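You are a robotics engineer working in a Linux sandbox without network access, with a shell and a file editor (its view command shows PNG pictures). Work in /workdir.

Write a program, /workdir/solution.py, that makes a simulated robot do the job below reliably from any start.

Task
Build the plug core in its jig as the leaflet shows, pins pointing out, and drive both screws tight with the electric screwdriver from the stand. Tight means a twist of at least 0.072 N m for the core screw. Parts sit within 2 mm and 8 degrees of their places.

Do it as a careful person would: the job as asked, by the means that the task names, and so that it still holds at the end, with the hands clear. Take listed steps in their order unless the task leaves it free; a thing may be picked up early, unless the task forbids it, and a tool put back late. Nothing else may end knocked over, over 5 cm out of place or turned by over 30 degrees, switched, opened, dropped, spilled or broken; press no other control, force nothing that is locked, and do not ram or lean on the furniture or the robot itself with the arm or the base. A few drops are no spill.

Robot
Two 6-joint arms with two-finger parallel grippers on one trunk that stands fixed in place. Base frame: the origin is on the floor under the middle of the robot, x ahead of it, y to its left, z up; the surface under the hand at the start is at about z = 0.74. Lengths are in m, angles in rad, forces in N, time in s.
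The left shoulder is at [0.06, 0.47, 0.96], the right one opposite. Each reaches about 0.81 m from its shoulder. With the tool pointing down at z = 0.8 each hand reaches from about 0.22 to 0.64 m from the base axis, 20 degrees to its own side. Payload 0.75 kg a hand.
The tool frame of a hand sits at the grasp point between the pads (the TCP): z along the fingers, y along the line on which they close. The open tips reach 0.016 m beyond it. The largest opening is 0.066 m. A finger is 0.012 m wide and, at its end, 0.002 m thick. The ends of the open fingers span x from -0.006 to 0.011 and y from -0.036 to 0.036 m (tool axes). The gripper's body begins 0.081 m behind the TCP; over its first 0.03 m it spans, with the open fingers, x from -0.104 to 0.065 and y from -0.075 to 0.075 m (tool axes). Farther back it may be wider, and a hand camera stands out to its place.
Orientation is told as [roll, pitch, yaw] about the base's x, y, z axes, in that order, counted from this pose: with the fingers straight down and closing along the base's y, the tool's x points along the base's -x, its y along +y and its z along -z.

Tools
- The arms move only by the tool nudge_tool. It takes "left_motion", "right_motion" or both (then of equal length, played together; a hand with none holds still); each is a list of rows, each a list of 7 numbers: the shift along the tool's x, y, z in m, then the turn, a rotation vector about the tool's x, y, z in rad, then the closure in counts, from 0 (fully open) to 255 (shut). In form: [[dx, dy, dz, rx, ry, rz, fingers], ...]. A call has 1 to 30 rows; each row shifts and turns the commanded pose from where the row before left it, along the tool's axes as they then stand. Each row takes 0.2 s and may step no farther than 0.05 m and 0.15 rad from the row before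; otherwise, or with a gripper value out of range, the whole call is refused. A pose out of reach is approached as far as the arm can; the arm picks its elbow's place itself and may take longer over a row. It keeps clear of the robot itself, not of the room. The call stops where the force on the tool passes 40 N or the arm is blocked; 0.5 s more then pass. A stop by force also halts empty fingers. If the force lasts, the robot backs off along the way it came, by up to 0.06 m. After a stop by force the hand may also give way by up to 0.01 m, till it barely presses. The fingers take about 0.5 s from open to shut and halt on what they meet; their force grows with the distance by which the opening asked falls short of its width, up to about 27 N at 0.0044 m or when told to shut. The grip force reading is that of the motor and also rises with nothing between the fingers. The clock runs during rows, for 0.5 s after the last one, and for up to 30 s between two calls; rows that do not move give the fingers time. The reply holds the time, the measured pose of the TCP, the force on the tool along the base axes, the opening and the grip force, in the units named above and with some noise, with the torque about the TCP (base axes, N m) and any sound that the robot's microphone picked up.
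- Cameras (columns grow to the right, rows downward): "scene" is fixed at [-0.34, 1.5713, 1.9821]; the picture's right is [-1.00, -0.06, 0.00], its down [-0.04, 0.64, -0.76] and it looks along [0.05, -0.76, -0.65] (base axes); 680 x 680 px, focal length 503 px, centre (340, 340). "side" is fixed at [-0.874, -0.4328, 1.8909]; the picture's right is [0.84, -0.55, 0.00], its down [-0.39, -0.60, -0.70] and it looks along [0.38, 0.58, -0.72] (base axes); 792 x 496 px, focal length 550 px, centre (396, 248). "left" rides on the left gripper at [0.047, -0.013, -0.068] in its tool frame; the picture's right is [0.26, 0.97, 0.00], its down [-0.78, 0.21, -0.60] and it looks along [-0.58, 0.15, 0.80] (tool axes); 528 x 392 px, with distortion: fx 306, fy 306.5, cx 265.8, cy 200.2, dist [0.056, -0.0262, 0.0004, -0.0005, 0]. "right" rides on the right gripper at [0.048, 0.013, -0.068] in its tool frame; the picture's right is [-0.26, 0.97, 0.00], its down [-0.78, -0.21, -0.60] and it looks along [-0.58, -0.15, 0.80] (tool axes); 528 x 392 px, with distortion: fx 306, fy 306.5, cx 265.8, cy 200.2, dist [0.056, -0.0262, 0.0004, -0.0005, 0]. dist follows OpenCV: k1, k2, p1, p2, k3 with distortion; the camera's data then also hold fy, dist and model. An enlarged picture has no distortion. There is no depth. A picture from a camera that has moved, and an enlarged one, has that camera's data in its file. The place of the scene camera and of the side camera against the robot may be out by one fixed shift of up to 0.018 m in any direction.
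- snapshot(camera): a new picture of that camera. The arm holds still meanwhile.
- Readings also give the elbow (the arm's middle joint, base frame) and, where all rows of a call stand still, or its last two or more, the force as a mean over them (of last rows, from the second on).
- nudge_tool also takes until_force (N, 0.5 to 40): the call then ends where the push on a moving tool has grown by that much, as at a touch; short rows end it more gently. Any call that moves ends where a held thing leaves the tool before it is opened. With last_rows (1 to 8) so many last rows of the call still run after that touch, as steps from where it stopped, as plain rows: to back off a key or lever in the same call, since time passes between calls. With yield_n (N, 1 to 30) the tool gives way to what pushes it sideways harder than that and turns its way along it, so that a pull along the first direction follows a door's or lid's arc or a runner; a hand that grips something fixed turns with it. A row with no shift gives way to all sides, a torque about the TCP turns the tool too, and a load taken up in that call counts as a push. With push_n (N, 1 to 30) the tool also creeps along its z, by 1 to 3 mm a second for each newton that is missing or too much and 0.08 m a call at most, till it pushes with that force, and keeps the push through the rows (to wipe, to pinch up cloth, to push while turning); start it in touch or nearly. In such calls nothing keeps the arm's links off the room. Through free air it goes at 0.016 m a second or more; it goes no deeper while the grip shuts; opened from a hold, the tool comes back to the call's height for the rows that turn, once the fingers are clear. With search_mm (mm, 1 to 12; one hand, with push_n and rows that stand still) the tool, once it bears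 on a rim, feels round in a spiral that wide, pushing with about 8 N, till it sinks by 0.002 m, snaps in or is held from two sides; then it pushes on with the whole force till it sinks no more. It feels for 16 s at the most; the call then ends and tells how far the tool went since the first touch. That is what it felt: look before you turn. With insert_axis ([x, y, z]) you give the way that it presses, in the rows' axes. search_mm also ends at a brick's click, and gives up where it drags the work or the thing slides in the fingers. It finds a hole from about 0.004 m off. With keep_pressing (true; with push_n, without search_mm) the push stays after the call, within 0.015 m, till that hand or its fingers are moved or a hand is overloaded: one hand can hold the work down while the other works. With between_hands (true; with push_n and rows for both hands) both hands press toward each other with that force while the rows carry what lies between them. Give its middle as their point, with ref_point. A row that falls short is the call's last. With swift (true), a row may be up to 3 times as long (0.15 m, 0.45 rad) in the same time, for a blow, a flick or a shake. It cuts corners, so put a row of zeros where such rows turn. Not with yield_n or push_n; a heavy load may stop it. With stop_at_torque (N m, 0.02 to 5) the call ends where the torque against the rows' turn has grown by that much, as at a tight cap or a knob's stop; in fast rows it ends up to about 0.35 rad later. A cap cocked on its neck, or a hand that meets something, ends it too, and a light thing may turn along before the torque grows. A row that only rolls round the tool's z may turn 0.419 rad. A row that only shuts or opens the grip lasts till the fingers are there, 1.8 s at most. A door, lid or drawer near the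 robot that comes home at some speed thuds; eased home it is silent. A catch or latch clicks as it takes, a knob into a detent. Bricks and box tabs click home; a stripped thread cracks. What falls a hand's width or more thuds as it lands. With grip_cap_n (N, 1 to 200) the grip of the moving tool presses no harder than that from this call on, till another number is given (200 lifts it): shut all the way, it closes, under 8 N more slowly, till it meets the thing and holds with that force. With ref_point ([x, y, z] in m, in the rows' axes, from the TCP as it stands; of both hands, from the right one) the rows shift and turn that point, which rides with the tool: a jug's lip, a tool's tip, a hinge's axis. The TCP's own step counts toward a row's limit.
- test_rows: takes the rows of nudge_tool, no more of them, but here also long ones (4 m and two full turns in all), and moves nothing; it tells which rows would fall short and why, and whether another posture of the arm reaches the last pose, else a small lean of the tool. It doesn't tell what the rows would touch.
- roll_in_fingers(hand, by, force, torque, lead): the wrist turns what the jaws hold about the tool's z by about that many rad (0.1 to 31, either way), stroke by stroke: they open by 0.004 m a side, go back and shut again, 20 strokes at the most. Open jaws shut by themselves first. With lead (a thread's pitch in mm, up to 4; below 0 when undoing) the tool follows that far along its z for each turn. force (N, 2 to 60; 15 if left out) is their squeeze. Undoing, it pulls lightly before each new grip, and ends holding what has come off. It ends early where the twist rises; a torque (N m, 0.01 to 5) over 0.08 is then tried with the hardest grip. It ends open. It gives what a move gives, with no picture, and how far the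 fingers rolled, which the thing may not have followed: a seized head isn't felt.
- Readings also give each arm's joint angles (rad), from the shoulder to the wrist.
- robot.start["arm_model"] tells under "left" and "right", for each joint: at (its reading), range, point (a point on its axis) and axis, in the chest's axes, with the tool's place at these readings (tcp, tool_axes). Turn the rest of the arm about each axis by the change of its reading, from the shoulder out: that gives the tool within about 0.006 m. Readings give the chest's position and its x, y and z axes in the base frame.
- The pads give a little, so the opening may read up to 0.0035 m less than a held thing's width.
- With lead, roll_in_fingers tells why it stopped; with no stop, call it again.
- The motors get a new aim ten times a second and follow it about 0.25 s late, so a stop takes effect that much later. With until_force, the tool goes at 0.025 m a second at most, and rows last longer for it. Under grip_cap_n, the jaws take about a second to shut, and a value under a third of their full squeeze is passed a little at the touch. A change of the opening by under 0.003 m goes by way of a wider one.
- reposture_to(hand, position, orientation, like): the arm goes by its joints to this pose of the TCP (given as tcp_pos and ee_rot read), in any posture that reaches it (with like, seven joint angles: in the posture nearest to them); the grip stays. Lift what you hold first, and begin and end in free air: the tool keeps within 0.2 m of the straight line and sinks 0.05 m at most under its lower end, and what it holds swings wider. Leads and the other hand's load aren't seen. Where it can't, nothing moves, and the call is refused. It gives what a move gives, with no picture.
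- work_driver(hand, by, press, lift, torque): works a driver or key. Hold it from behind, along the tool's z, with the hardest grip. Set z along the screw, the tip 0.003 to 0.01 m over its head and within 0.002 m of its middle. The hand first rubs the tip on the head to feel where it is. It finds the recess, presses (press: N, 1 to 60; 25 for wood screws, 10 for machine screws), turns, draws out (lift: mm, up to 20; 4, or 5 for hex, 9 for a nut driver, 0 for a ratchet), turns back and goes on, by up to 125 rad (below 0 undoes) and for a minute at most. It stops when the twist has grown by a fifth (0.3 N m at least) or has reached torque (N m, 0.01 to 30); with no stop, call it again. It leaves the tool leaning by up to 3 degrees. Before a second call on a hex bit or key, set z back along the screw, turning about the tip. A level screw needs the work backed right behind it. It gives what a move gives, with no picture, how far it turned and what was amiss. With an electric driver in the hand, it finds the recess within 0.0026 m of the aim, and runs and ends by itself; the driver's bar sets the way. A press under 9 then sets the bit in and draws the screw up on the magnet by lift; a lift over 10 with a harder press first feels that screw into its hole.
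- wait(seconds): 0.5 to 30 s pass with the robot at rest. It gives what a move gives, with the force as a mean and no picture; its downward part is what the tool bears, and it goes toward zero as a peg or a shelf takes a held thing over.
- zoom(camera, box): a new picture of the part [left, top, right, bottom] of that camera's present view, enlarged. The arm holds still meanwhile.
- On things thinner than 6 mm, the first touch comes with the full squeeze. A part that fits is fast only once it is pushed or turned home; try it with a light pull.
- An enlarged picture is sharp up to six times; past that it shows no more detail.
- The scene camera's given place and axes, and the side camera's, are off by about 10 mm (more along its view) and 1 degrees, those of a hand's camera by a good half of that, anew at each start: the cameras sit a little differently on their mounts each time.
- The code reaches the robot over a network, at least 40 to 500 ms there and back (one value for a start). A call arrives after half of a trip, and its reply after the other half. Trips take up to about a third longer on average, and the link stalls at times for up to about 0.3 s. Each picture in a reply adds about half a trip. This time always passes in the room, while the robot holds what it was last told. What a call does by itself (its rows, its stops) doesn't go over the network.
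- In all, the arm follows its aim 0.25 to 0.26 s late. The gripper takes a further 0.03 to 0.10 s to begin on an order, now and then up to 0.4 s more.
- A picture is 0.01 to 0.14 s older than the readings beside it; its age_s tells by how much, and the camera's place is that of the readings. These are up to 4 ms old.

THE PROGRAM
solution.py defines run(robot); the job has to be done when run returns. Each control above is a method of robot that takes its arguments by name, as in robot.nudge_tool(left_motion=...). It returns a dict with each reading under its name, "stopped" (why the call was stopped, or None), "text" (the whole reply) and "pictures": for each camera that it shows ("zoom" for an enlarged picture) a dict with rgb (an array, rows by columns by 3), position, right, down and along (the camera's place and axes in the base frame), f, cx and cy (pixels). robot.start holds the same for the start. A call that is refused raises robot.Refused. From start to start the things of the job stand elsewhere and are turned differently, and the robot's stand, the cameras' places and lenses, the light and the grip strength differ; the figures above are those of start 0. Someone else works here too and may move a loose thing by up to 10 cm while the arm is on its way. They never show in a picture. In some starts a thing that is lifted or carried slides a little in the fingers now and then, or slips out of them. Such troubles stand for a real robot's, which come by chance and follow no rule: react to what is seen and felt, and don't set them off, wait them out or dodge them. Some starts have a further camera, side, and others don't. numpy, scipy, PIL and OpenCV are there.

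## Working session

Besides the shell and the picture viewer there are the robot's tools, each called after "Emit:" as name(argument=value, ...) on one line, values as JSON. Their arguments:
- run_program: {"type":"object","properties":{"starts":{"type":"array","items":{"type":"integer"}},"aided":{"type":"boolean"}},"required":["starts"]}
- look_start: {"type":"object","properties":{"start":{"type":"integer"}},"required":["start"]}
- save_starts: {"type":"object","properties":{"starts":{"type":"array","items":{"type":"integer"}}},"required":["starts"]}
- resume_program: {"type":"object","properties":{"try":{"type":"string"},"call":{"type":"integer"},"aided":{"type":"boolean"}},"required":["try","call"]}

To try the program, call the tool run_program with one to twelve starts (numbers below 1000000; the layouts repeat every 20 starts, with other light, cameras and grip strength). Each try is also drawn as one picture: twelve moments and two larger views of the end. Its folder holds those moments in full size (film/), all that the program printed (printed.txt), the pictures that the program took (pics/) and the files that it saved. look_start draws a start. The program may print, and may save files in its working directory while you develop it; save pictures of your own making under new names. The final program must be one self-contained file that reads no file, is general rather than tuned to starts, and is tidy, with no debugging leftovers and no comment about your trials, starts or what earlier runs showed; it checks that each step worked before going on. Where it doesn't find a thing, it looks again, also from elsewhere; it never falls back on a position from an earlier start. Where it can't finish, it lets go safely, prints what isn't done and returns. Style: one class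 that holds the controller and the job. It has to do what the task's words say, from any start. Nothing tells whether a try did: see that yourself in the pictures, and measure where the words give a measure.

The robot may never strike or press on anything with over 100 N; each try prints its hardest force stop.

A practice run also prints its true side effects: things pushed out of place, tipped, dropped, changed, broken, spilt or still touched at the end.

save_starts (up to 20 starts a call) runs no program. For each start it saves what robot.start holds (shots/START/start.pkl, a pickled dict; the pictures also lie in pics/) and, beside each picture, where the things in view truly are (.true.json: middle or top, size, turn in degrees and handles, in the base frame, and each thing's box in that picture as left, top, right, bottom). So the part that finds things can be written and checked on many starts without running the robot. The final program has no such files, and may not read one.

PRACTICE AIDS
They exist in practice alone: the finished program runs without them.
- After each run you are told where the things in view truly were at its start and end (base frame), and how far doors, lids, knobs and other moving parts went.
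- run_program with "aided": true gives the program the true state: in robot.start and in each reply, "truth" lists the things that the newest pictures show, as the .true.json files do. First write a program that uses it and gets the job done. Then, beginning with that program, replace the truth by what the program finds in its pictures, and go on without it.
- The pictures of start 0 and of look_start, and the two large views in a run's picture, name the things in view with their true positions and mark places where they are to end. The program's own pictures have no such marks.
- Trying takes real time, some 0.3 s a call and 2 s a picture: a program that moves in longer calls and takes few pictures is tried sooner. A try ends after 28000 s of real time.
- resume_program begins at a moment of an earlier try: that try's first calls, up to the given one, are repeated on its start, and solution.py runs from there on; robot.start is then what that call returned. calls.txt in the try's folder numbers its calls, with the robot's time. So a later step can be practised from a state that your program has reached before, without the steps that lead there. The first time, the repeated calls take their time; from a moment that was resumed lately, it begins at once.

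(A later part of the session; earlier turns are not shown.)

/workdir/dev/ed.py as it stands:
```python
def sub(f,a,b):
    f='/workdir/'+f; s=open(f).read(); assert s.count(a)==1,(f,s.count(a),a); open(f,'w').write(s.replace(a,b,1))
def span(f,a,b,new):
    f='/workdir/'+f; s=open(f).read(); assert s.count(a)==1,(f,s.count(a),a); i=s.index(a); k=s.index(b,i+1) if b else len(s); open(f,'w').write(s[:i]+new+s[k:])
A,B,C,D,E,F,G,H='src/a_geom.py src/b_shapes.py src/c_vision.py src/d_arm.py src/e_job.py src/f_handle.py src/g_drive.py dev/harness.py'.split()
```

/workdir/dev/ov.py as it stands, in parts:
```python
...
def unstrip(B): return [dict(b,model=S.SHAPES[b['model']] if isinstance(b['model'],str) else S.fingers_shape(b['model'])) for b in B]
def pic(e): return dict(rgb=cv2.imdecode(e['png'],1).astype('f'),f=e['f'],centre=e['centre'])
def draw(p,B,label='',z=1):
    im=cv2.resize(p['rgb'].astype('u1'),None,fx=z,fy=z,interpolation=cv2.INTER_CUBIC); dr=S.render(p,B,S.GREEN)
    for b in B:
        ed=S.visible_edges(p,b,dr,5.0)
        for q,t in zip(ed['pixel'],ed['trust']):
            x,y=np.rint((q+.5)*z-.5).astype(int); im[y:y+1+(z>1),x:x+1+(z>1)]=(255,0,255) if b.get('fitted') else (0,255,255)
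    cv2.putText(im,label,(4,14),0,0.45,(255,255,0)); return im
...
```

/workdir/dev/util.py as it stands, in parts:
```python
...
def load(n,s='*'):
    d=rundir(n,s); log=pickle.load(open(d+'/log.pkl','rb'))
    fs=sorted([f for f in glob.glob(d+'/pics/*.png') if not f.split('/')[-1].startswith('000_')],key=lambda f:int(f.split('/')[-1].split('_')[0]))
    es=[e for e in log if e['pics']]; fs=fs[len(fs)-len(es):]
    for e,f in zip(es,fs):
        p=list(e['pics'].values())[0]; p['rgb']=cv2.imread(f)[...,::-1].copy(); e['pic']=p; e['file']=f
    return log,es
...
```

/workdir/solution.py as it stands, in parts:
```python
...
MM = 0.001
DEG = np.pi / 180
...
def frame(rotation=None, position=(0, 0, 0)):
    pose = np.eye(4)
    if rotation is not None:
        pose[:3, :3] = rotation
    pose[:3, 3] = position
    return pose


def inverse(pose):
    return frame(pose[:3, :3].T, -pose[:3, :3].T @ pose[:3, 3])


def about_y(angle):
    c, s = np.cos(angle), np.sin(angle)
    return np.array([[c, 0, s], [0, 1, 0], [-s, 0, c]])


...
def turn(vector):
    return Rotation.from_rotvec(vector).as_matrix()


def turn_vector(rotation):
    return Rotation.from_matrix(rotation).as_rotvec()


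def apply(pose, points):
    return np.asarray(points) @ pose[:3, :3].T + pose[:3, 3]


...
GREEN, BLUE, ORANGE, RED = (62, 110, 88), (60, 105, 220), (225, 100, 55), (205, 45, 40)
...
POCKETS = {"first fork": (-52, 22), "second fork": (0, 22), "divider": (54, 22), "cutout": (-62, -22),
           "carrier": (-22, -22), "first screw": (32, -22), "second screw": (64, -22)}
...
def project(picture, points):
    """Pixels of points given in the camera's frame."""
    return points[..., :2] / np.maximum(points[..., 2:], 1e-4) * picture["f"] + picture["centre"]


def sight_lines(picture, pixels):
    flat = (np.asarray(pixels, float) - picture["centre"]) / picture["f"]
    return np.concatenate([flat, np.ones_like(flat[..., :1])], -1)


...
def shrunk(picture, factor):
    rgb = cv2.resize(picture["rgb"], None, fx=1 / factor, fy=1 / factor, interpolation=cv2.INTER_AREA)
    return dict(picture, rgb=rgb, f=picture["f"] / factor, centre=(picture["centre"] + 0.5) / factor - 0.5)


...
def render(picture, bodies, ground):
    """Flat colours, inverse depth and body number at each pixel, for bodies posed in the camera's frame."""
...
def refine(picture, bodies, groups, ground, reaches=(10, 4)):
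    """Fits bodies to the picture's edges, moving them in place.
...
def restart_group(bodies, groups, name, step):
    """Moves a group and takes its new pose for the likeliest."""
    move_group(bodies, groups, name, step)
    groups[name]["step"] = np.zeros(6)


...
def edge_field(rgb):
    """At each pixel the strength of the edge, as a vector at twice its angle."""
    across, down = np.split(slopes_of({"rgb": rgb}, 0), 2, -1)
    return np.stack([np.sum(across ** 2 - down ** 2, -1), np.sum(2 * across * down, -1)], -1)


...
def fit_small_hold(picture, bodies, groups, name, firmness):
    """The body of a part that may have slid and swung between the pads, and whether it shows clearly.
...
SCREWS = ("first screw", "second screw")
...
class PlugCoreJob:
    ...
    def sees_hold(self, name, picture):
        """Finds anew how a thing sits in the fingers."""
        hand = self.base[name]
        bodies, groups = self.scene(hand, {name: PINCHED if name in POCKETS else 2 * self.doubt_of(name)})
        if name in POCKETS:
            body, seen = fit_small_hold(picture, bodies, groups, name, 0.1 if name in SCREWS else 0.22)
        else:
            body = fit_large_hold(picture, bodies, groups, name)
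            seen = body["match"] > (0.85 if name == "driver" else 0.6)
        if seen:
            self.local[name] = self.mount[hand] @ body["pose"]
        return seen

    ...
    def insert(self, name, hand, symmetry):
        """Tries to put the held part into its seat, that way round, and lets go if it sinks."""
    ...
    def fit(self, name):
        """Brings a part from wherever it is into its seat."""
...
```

```bash
cd /workdir; python dev/ov.py 46_144 633 635; cp v/m.png v/m1.png; python dev/ov.py 46_141 663 701; python -c "
import cv2,numpy as np
a,b=cv2.imread('v/m1.png'),cv2.imread('v/m.png'); print(a.shape,b.shape); cv2.imwrite('v/m.png',np.vstack([a,b]) if a.shape[1]==b.shape[1] else a)"; sed -n '/^def outline_fits/,/^def fit_to_looks/p;/^def fit_small_hold/,$p' src/c_vision.py
```

```text
(786, 2112, 3) (786, 2112, 3)
def outline_fits(picture, votes, model, poses, reach):
    """Slides the model's outline in each pose over a map of votes; the poses so found, best first.

    Where the edges of known things are marked in the picture, all its other edges vote too.
    """
    def cut(image):
        return cv2.warpAffine(cv2.GaussianBlur(image, (0, 0), 0.4 / scale), np.c_[np.eye(2) * scale, slack - corner],
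                              (56 + 2 * slack,) * 2)

    middle = model["points"].mean(0)
    centre = apply(poses[0], middle)
    scale = 22 * centre[2] / picture["f"] / length(model["points"] - middle).max()
    slack = int(reach / centre[2] * picture["f"] * scale) + 1
    corner = project(picture, centre) * scale - 28
    window = {"rgb": np.zeros((56, 56, 3)), "f": picture["f"] * scale, "centre": picture["centre"] * scale - corner}
    clues = cut(votes)
    if "known" in picture:
        clues = np.dstack([clues, edge_field(cut(picture["rgb"])) * cut(1 - picture["known"]["edges"])[..., None]])
    fits = []
    for pose in poses:
        colours, _, outline = render(window, [{"model": model, "pose": pose}], BLUE)
        pattern = (outline + 1) / max(np.sum(outline + 1), 1)
        if "known" in picture:
            pattern = np.dstack([0.12 * (outline + 1), edge_field(colours)])
            pattern /= 10 * length(pattern.ravel()) + 1
        _, score, _, place = cv2.minMaxLoc(cv2.matchTemplate(clues, pattern, cv2.TM_CCORR))
        shift = (np.array(place) - slack) * centre[2] / window["f"]
        fits.append((score, shifted(pose, np.r_[shift, 0])))
    return sorted(fits, key=lambda fit: -fit[0])


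def fit_to_looks(looks, model, pose, doubt):
def fit_small_hold(picture, bodies, groups, name, firmness):
    """The body of a part that may have slid and swung between the pads, and whether it shows clearly.

    A glossy face may have any colour, so only where edges run counts. `firmness` is the share by which
    a swung part must fit better.
    """
    small, pivot = shrunk(picture, 2), groups[name]["pose"]
    body = next(body for body in bodies if body["name"] == name)
    reach = int(8 * MM / pivot[2, 3] * small["f"])
    edges = np.pad(edge_field(small["rgb"]), ((reach, reach), (reach, reach), (0, 0)))
    pixels = project(small, pivot[:3, 3]) + np.stack(np.meshgrid(*[np.arange(-reach, reach + 1)] * 2), -1)
    slides = apply(inverse(pivot), sight_lines(small, pixels) * pivot[2, 3]) * (1, 1, 0)
    painted, fits = dict(body["model"], colour=255 * abs(body["model"]["normal"])), []
    for swing in 12 * np.sinh(np.linspace(-2.2, 2.2, 19)) * DEG:
        pose = pivot @ frame(about_y(swing)) @ inverse(pivot) @ body["pose"]
        colours, _, owners = render(small, [bodies[0], {"model": painted, "pose": pose}], GREEN)
        drawn = edge_field(colours) * (cv2.dilate(np.uint8(owners == 0), np.ones((5, 5))) == 0)[..., None]
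        found = cv2.matchTemplate(edges, drawn, cv2.TM_CCORR) * (abs(slides[..., 1]) < 0.8 * MM)
        gain = (found.max() - 0.08 * np.sum(drawn ** 2)) * (1 - firmness * np.tanh(abs(swing) / (10 * DEG)))
        step = np.r_[slides.reshape(-1, 3)[found.argmax()], 0, swing, 0]
        fits.append((gain, found.max() / (np.sum(drawn ** 2) + 1), step))
    _, clarity, step = max(fits, key=lambda fit: fit[0])
    restart_group(bodies, groups, name, step)
    refine(picture, bodies, groups, GREEN, (3,))
    return body, clarity > 0.25


def fit_large_hold(picture, bodies, groups, name):
    """The body of a large thing that may have slid and swung between the pads, fitted from many beginnings."""
    small, fits = shrunk(picture, 3), []
    for slide, depth, swing in lattice((0, -5, 5), (0, -5, 5) if name == "driver" else (0,), (0, -7, 7, -16, 16)):
        scene, movable = copies(bodies, groups)
        restart_group(scene, movable, name, spread(slide, 0, depth, 0, swing, 0))
        refine(small, [body for body in scene if body["name"] in ("fingers", name)], movable, GREEN, (8, 5, 3))
        fits.append((scene, movable))
    fits = [track(picture, *fit)[0] for fit in sorted(fits, key=lambda fit: -evidence(fit[0]))[:4]]
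    return next(body for body in max(fits, key=evidence) if body["name"] == name)
```

View /workdir/v/m.png

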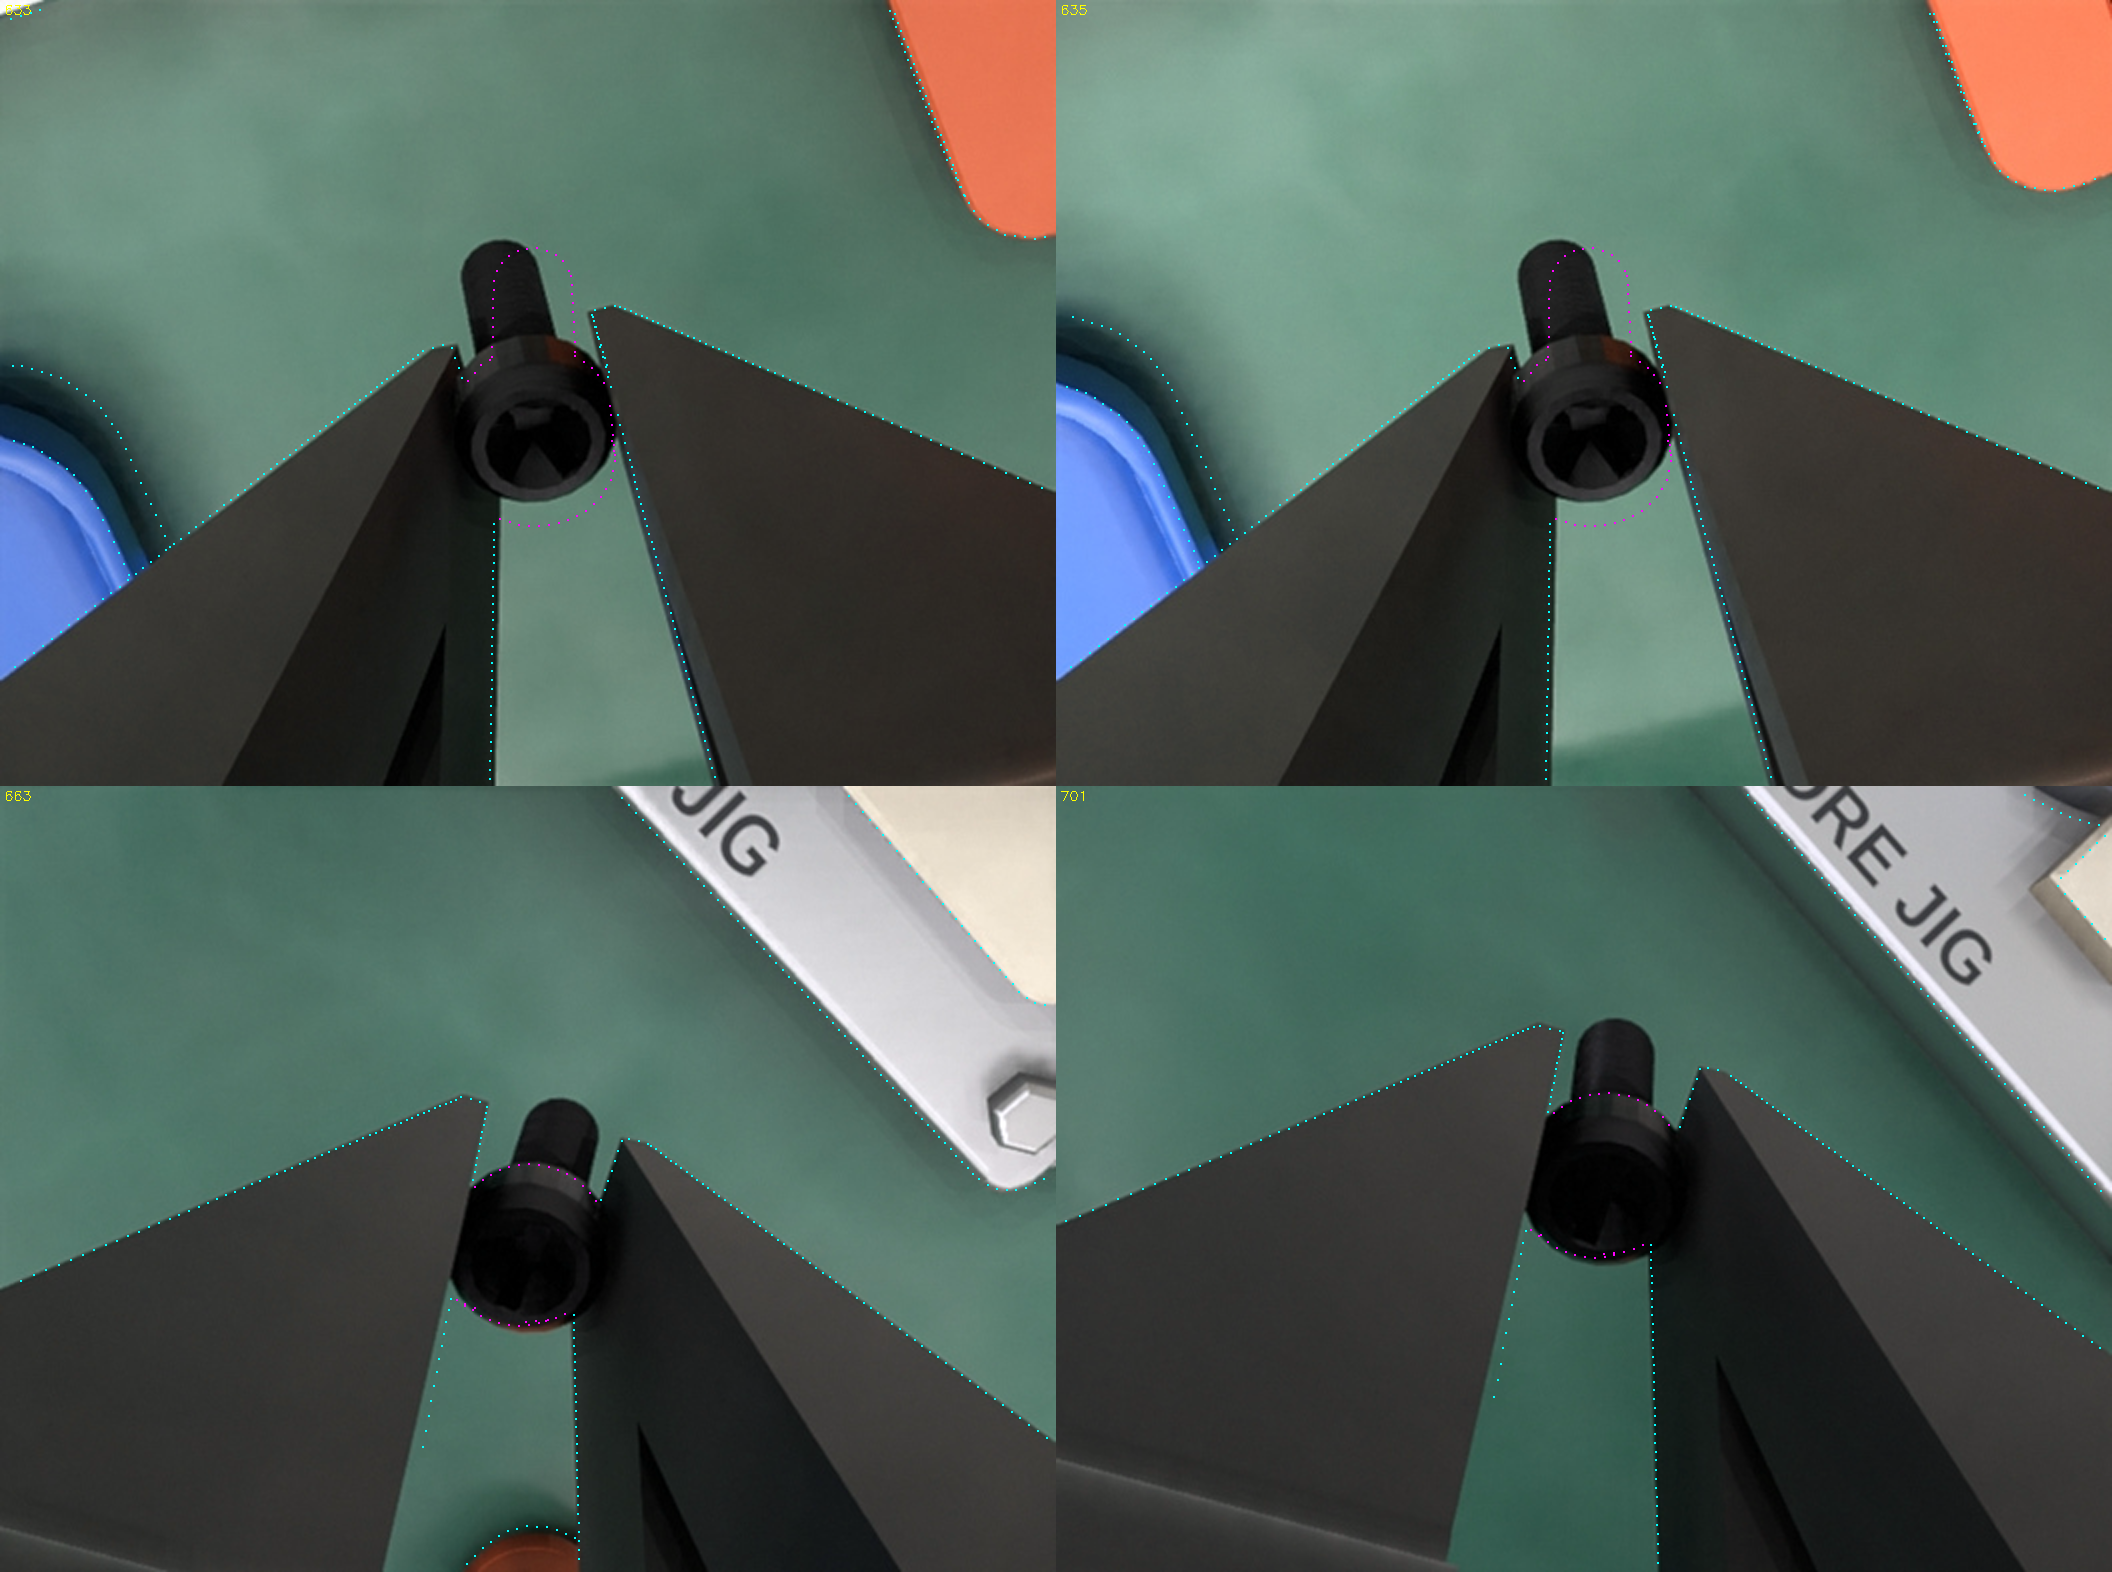

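```bash
cd /workdir; cat dev/holdset.py; cat dev/h6.py | head -40; grep -n "def restart_group" -A10 src/c_vision.py; grep -n "def facing" -A8 src/*.py; grep -n "def edge_field" -A12 src/c_vision.py; head -20 dev/ov.py
```

```text
import sys; sys.path[:0]=['/workdir','/workdir/dev']
from ov import *
import re
D=[]
for d in sorted(sum([glob.glob(f'/workdir/runs/{r}_start*') for r in sys.argv[1:]],[])):
    T={}; first=True
    for l in open(d+'/log.txt'):
        if ' pinch ' in l: first=True
        m=re.match(r'\[(\d+)\]\s+HOLD.* true (\S+)',l)
        if m: T[int(m[1])]=(None if m[2]=='None' else float(m[2]),first); first=False
    for e in fits(d):
        if e['tag']=='hold' and e['n'] in T: e.update(true=T[e['n']][0],first=T[e['n']][1],run=d.split('/')[-1].replace('_start','_')[1:],name=list(e['groups'])[0]); D.append(e)
pickle.dump(D,open('/workdir/dev/holds.pkl','wb')); print(len(D))
from ov import *
import time
rng=np.random.default_rng(0)
def go(e,name,doubt,pert):
    B=[dict(b if pert is not None or a['name']!=name else a,groups=[name]*(a['name']==name),fitted=a['name']==name) for a,b in zip(unstrip(e['bodies']),unstrip(e['out']))]
    G={name:dict(e['groups'][name],spread=2*doubt,groups=[name])}; P0=[b for b in B if b['name']==name][0]['pose']
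    if pert is not None: S.restart_group(B,G,name,pert)
    t=time.time(); b=S.fit_large_hold(pic(e),B,G,name); d=S.step_between(P0,b['pose'])
    return '%.2f/%.1f/%.0f'%(b['match'],S.length(d[:2])*1000,S.length(d[3:])/S.DEG),time.time()-t
for r,ns in(('35_42',(686,690,698)),('32_42',range(650,700))):
    print([go(e,'driver',S.HELD_DRIVER,None) for e in fits(rd(r)) if e['n'] in ns and e['tag']=='study' and 'driver' in e['groups']][:5])
for name,doubt in(('driver',S.HELD_DRIVER),('shell',S.HELD),('cover',S.HELD)):
    out=[]
    for r in('33_21','33_28','33_30','33_34','33_59'):
        E=[e for e in fits(rd(r)) if e['tag']=='study' and name in e['groups'] and np.allclose(e['groups'][name]['spread'],doubt)]
        for e in (E[0],E[-1]): out.append(go(e,name,doubt,S.spread(rng.uniform(-7,7),0,rng.uniform(-7,7)*(1 if name=='driver' else .3),0,rng.uniform(-15,15),0))[0])
    print(name,*out)
190:def restart_group(bodies, groups, name, step):
191-    """Moves a group and takes its new pose for the likeliest."""
192-    move_group(bodies, groups, name, step)
193-    groups[name]["step"] = np.zeros(6)
194-
195-
196-def slopes_of(picture, margin):
197-    """Colour gradients (rows by columns by 6), evened out for contrast, with a blank margin round them."""
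198-    rgb = cv2.GaussianBlur(picture["rgb"], (0, 0), 0.8)
199-    slopes = np.concatenate([cv2.Sobel(rgb, -1, 1, 0), cv2.Sobel(rgb, -1, 0, 1)], 2)
200-    slopes /= (length(slopes) + 0.25 * (length(rgb) + 60))[..., None]
src/a_geom.py:85:def facing(point, side=(1, 0, 0)):
src/a_geom.py-86-    """A pose at a point of the camera's frame, with its z along the line of sight and its y toward `side`."""
src/a_geom.py-87-    across = unit(np.cross(side, point))
src/a_geom.py-88-    return frame(np.c_[across, np.cross(unit(point), across), unit(point)], point)
src/a_geom.py-89-
src/a_geom.py-90-
src/a_geom.py-91-def lattice(xs, ys, zs):
src/a_geom.py-92-    return np.array(list(itertools.product(xs, ys, zs)), float)
src/a_geom.py-93-
289:def edge_field(rgb):
290-    """At each pixel the strength of the edge, as a vector at twice its angle."""
291-    across, down = np.split(slopes_of({"rgb": rgb}, 0), 2, -1)
292-    return np.stack([np.sum(across ** 2 - down ** 2, -1), np.sum(2 * across * down, -1)], -1)
293-
294-
295-def outline_fits(picture, votes, model, poses, reach):
296-    """Slides the model's outline in each pose over a map of votes; the poses so found, best first.
297-
298-    Where the edges of known things are marked in the picture, all its other edges vote too.
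299-    """
300-    def cut(image):
301-        return cv2.warpAffine(cv2.GaussianBlur(image, (0, 0), 0.4 / scale), np.c_[np.eye(2) * scale, slack - corner],
# overlay viewer: python dev/ov.py RUN [call numbers...]
import sys; sys.path[:0]=['/workdir','/workdir/dev']
from util import *
import solution as S
def fits(d):
    out=[]
    with open(d+'/fits.pkl','rb') as f:
        while True:
            try: out.append(pickle.load(f))
            except EOFError: return out
def unstrip(B): return [dict(b,model=S.SHAPES[b['model']] if isinstance(b['model'],str) else S.fingers_shape(b['model'])) for b in B]
def pic(e): return dict(rgb=cv2.imdecode(e['png'],1).astype('f'),f=e['f'],centre=e['centre'])
def draw(p,B,label='',z=1):
    im=cv2.resize(p['rgb'].astype('u1'),None,fx=z,fy=z,interpolation=cv2.INTER_CUBIC); dr=S.render(p,B,S.GREEN)
    for b in B:
        ed=S.visible_edges(p,b,dr,5.0)
        for q,t in zip(ed['pixel'],ed['trust']):
            x,y=np.rint((q+.5)*z-.5).astype(int); im[y:y+1+(z>1),x:x+1+(z>1)]=(255,0,255) if b.get('fitted') else (0,255,255)
    cv2.putText(im,label,(4,14),0,0.45,(255,255,0)); return im
def rd(r): return glob.glob(f'/workdir/runs/{int(r.split("_")[0]):03d}_start{r.split("_")[1] if "_" in r else "*"}')[0]
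```

```bash
cd /workdir; ./mk; cp solution.py /tmp/old_sol.py; python dev/holdset.py 036 042 044 046; cd dev; python - <<'E'
from ed import *
span(C,'def fit_small_hold(','def fit_large_hold','''def fit_small_hold(picture, bodies, groups, name, firmness, cants):
    """The body of a part that may have slid, swung and canted between the pads, and whether it shows clearly.

    A glossy face may have any colour, so only where edges run counts. `firmness` is the share by which
    a part that has turned must fit better.
    """
    small, pivot = shrunk(picture, 2), groups[name]["pose"]
    body = next(body for body in bodies if body["name"] == name)
    reach = int(8 * MM / pivot[2, 3] * small["f"])
    edges = np.pad(edge_field(small["rgb"]), ((reach, reach), (reach, reach), (0, 0)))
    pixels = project(small, pivot[:3, 3]) + np.stack(np.meshgrid(*[np.arange(-reach, reach + 1)] * 2), -1)
    slides = apply(inverse(pivot), sight_lines(small, pixels) * pivot[2, 3]) * (1, 1, 0)
    painted, hold, fits = dict(body["model"], colour=255 * abs(body["model"]["normal"])), inverse(pivot) @ body["pose"], []
    for swing, cant in itertools.product(12 * np.sinh(np.linspace(-2.2, 2.2, 19)), cants):
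        rotation = about_y(swing * DEG) @ turn(cant * DEG * np.cross(hold[:3, 2], (0, 1, 0)))
        colours, _, owners = render(small, [bodies[0], {"model": painted, "pose": pivot @ frame(rotation) @ hold}], GREEN)
        drawn = edge_field(colours) * (cv2.dilate(np.uint8(owners == 0), np.ones((5, 5))) == 0)[..., None]
        found = cv2.matchTemplate(edges, drawn, cv2.TM_CCORR) * (abs(slides[..., 1]) < 0.8 * MM)
        gain = (found.max() - 0.08 * np.sum(drawn ** 2)) * (1 - firmness * np.tanh(np.hypot(swing, cant) / 10))
        step = np.r_[slides.reshape(-1, 3)[found.argmax()], turn_vector(rotation)]
        fits.append((gain, found.max() / (np.sum(drawn ** 2) + 1), step))
    _, clarity, step = max(fits, key=lambda fit: fit[0])
    restart_group(bodies, groups, name, step)
    refine(picture, bodies, groups, GREEN, (3,))
    body["clarity"] = clarity
    return body, clarity > 0.25


''')
sub(F,'''        if name in POCKETS:
            body, seen = fit_small_hold(picture, bodies, groups, name, 0.1 if name in SCREWS else 0.22)
''','''        if name in SCREWS:
            body, seen = fit_small_hold(picture, bodies, groups, name, 0.1, (0, 3, -3, 6, -6, 10, -10))
        elif name in POCKETS:
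            body, seen = fit_small_hold(picture, bodies, groups, name, 0.22, [0])
''')
E
cd ..; ./mk; cat > dev/h7.py <<'E'
from ov import *
import time; sys.path.insert(0,'/tmp'); import old_sol as O
D=[e for e in pickle.load(open('/workdir/dev/holds.pkl','rb')) if 'screw' in e['name']]
def prep(e):
    B=unstrip(e['bodies']); G={k:dict(v) for k,v in e['groups'].items()}; return pic(e),B,G,e['name']
def tilt(e,b): up=[q for q in e['bodies'] if q['name']=='jig'][0]['pose'][:3,2]; return np.arccos(np.clip(up@b['pose'][:3,2],-1,1))/S.DEG
if __name__=='__main__':
  out=[]; t=time.time(); ims=[]
  for e in D:
    a,oa=O.fit_small_hold(*prep(e),0.1); P=prep(e); b,ob=S.fit_small_hold(*P,0.1,(0,3,-3,6,-6,10,-10))
    cant=np.arcsin(e['bodies'][0]['pose'][:3,1]@b['pose'][:3,2])/S.DEG
    out.append('%s:%d T%s old %d%s new %d%s c%.0f q%.2f m%.2f'%(e['run'],e['n'],e['true'],tilt(e,a),'' if oa else 'X',tilt(e,b),'' if ob else 'X',cant,b['clarity'],b['match']))
  for i in range(0,len(out),3): print(' | '.join(out[i:i+3]))
  print((time.time()-t)/len(D))
E
python dev/h7.py
```

```text
415
36_23:568 T2.0 old 5 new 2 c3 q0.64 m0.75 | 36_23:627 T5.0 old 4 new 2 c-3 q0.53 m0.86 | 36_35:600 T2.0 old 5 new 4 c-3 q0.93 m0.90
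36_35:655 T1.0 old 2 new 3 c3 q0.74 m0.82 | 36_37:525 T3.0 old 0 new 0 c-0 q0.77 m0.94 | 36_37:579 T8.0 old 0 new 2 c-3 q0.64 m0.88
36_38:589 T3.0 old 3 new 6 c-6 q0.79 m0.99 | 36_38:643 T12.0 old 1 new 1 c-0 q0.55 m0.63 | 36_40:532 T6.0 old 3 new 4 c4 q0.44 m0.81
36_40:593 T3.0 old 4 new 4 c1 q0.45 m0.77 | 36_45:531 T1.0 old 5 new 2 c2 q0.53 m0.91 | 36_45:594 T3.0 old 0 new 0 c-1 q0.41 m0.48
36_51:572 T3.0 old 8 new 9 c-10 q0.76 m0.90 | 36_51:640 T6.0 old 1 new 1 c-0 q0.63 m0.64 | 36_64:499 T2.0 old 1 new 1 c1 q0.40 m0.58
36_64:559 T2.0 old 2 new 2 c-0 q0.39 m0.53 | 36_66:498 T4.0 old 4 new 4 c0 q0.61 m0.81 | 36_66:547 T3.0 old 5 new 5 c-0 q0.51 m0.66
36_79:743 T2.0 old 0 new 6 c-6 q0.79 m0.97 | 36_79:799 T3.0 old 0 new 0 c-0 q0.70 m0.84 | 42_103:770 T82.0 old 76 new 76 c2 q0.60 m0.80
42_103:840 T4.0 old 6 new 8 c4 q0.53 m0.59 | 42_103:868 T9.0 old 3 new 5 c3 q0.50 m0.59 | 42_103:974 T8.0 old 11 new 6 c4 q0.41 m0.62
42_103:999 T17.0 old 15 new 3 c4 q0.44 m0.74 | 42_103:1033 T35.0 old 2 new 2 c4 q0.55 m0.72 | 42_111:699 T3.0 old 1 new 9 c-10 q0.71 m0.91
42_111:774 T5.0 old 0 new 0 c-0 q0.63 m0.72 | 42_112:851 T9.0 old 1 new 14 c10 q0.71 m0.85 | 42_112:902 T3.0 old 0 new 0 c0 q0.73 m1.00
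42_113:949 T6.0 old 1 new 7 c5 q0.60 m0.67 | 42_113:954 T6.0 old 14 new 14 c4 q0.59 m0.86 | 42_113:1020 T14.0 old 5 new 7 c3 q0.62 m0.87
42_113:1025 T16.0 old 0 new 0 c1 q0.62 m0.92 | 42_113:1090 T6.0 old 6 new 4 c4 q0.57 m0.64 | 42_113:1095 T4.0 old 4 new 4 c5 q0.60 m0.61
42_113:1156 T3.0 old 5 new 7 c5 q0.60 m0.64 | 42_113:1161 T6.0 old 8 new 4 c3 q0.60 m0.62 | 42_113:1230 T5.0 old 10 new 11 c5 q0.60 m0.86
42_113:1330 T82.0 old 93 new 93 c0 q0.63 m0.78 | 42_113:1392 T3.0 old 9 new 12 c5 q0.61 m0.60 | 44_107:542 T2.0 old 2 new 5 c6 q0.76 m0.97
44_107:621 T3.0 old 7 new 8 c3 q0.65 m0.86 | 44_122:510 T6.0 old 4 new 4 c3 q0.68 m0.89 | 44_122:576 T4.0 old 2 new 10 c10 q0.79 m1.00
44_125:520 T1.0 old 2 new 2 c0 q0.60 m0.92 | 44_125:548 T3.0 old 0 new 0 c0 q0.55 m0.89 | 44_125:617 T2.0 old 5 new 7 c6 q0.53 m0.64
44_128:546 T2.0 old 1 new 9 c-10 q0.67 m0.92 | 44_128:606 T3.0 old 1 new 1 c-0 q0.70 m0.75 | 44_129:681 T6.0 old 2 new 3 c3 q0.74 m0.92
44_129:746 T4.0 old 3 new 7 c-6 q0.78 m0.91 | 44_130:647 T3.0 old 0 new 6 c6 q0.84 m0.96 | 44_130:694 T6.0 old 2 new 10 c10 q0.72 m0.82
44_131:542 T2.0 old 1 new 5 c-6 q0.69 m0.76 | 44_131:608 T2.0 old 0 new 0 c0 q0.73 m0.84 | 44_135:573 T1.0 old 0 new 6 c-6 q0.82 m0.97
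44_135:652 T1.0 old 1 new 5 c3 q0.67 m0.75 | 44_139:675 T2.0 old 0 new 6 c-6 q0.79 m1.00 | 44_139:724 T5.0 old 0 new 4 c3 q0.76 m0.74
46_136:774 T6.0 old 4 new 3 c-3 q0.58 m0.95 | 46_136:842 T6.0 old 3 new 4 c5 q0.52 m0.72 | 46_140:487 T5.0 old 1 new 7 c-6 q0.54 m0.79
46_140:548 T1.0 old 1 new 1 c-0 q0.45 m0.57 | 46_141:595 T1.0 old 3 new 3 c-2 q0.49 m0.92 | 46_141:663 T9.0 old 35 new 9 c-9 q0.49 m0.88
46_141:701 T33.0 old 0 new 31 c-5 q0.36 m0.92 | 46_141:703 T33.0 old 50X new 31 c-5 q0.37 m0.91 | 46_143:532 T4.0 old 5 new 5 c0 q0.65 m0.94
46_143:559 T1.0 old 2 new 6 c-5 q0.66 m0.67 | 46_143:623 T10.0 old 8 new 9 c9 q0.54 m0.91 | 46_143:657 T8.0 old 3 new 7 c5 q0.49 m0.63
46_143:688 T9.0 old 2 new 7 c2 q0.41 m0.84 | 46_144:488 T10.0 old 36 new 11 c10 q0.39 m0.49 | 46_144:563 T5.0 old 6 new 8 c-6 q0.54 m0.56
46_144:633 T7.0 old 19X new 8 c7 q0.43 m0.67 | 46_144:635 T6.0 old 19X new 7 c7 q0.44 m0.68 | 46_146:470 T8.0 old 0 new 3 c-4 q0.53 m0.69
46_146:545 T3.0 old 1 new 1 c-0 q0.52 m0.82 | 46_146:568 T3.0 old 2 new 2 c1 q0.54 m0.65 | 46_152:617 T3.0 old 1 new 1 c0 q0.62 m0.54
46_152:626 T4.0 old 7 new 7 c0 q0.61 m0.52 | 46_152:686 T5.0 old 1 new 1 c1 q0.49 m0.49 | 46_152:750 T8.0 old 2 new 10 c-10 q0.62 m0.92
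46_154:508 T8.0 old 7 new 7 c-6 q0.66 m0.92 | 46_154:582 T11.0 old 2 new 11 c10 q0.53 m0.59 | 46_156:626 T4.0 old 0 new 0 c-0 q0.70 m0.74
46_156:685 T5.0 old 3 new 3 c-0 q0.55 m0.66 | 46_157:554 T0.0 old 0 new 6 c-6 q0.70 m0.96 | 46_157:613 T7.0 old 1 new 3 c-3 q0.59 m0.78
46_158:755 T5.0 old 1 new 11 c-10 q0.62 m0.87 | 46_158:820 T2.0 old 0 new 0 c-0 q0.61 m0.99
2.0911179418149204
```

```bash
cd /workdir; cat > dev/h8.py <<'E'
from h7 import *
ims=[]
for k in sys.argv[1:]:
    e=[e for e in D if '%s:%d'%(e['run'],e['n'])==k][0]; P=prep(e); b,ok=S.fit_small_hold(*P,0.1,(0,3,-3,6,-6,10,-10))
    c=S.project(P[0],S.apply(b['pose'],(0,0,.014))).astype(int)*2; im=np.pad(draw(dict(P[0],rgb=255*(P[0]['rgb']/255)**.6),P[1],'',2),((200,200),(200,200),(0,0)))[c[1]:c[1]+400,c[0]+40:c[0]+360].copy()
    cv2.putText(im,k+' T%s'%e['true'],(4,14),0,0.5,(255,255,0)); ims.append(im)
ims+=[ims[0]*0]*(-len(ims)%4); cv2.imwrite('/workdir/v/m.png',np.vstack([np.hstack(ims[i:i+4]) for i in range(0,len(ims),4)])[...,::-1])
E
python dev/h8.py 46_157:554 44_128:546 44_122:576 36_51:572 46_158:755 44_130:694 36_38:643 42_103:1033 46_152:686 46_154:582 36_45:594 42_113:1025
```

```text
(no output)
```

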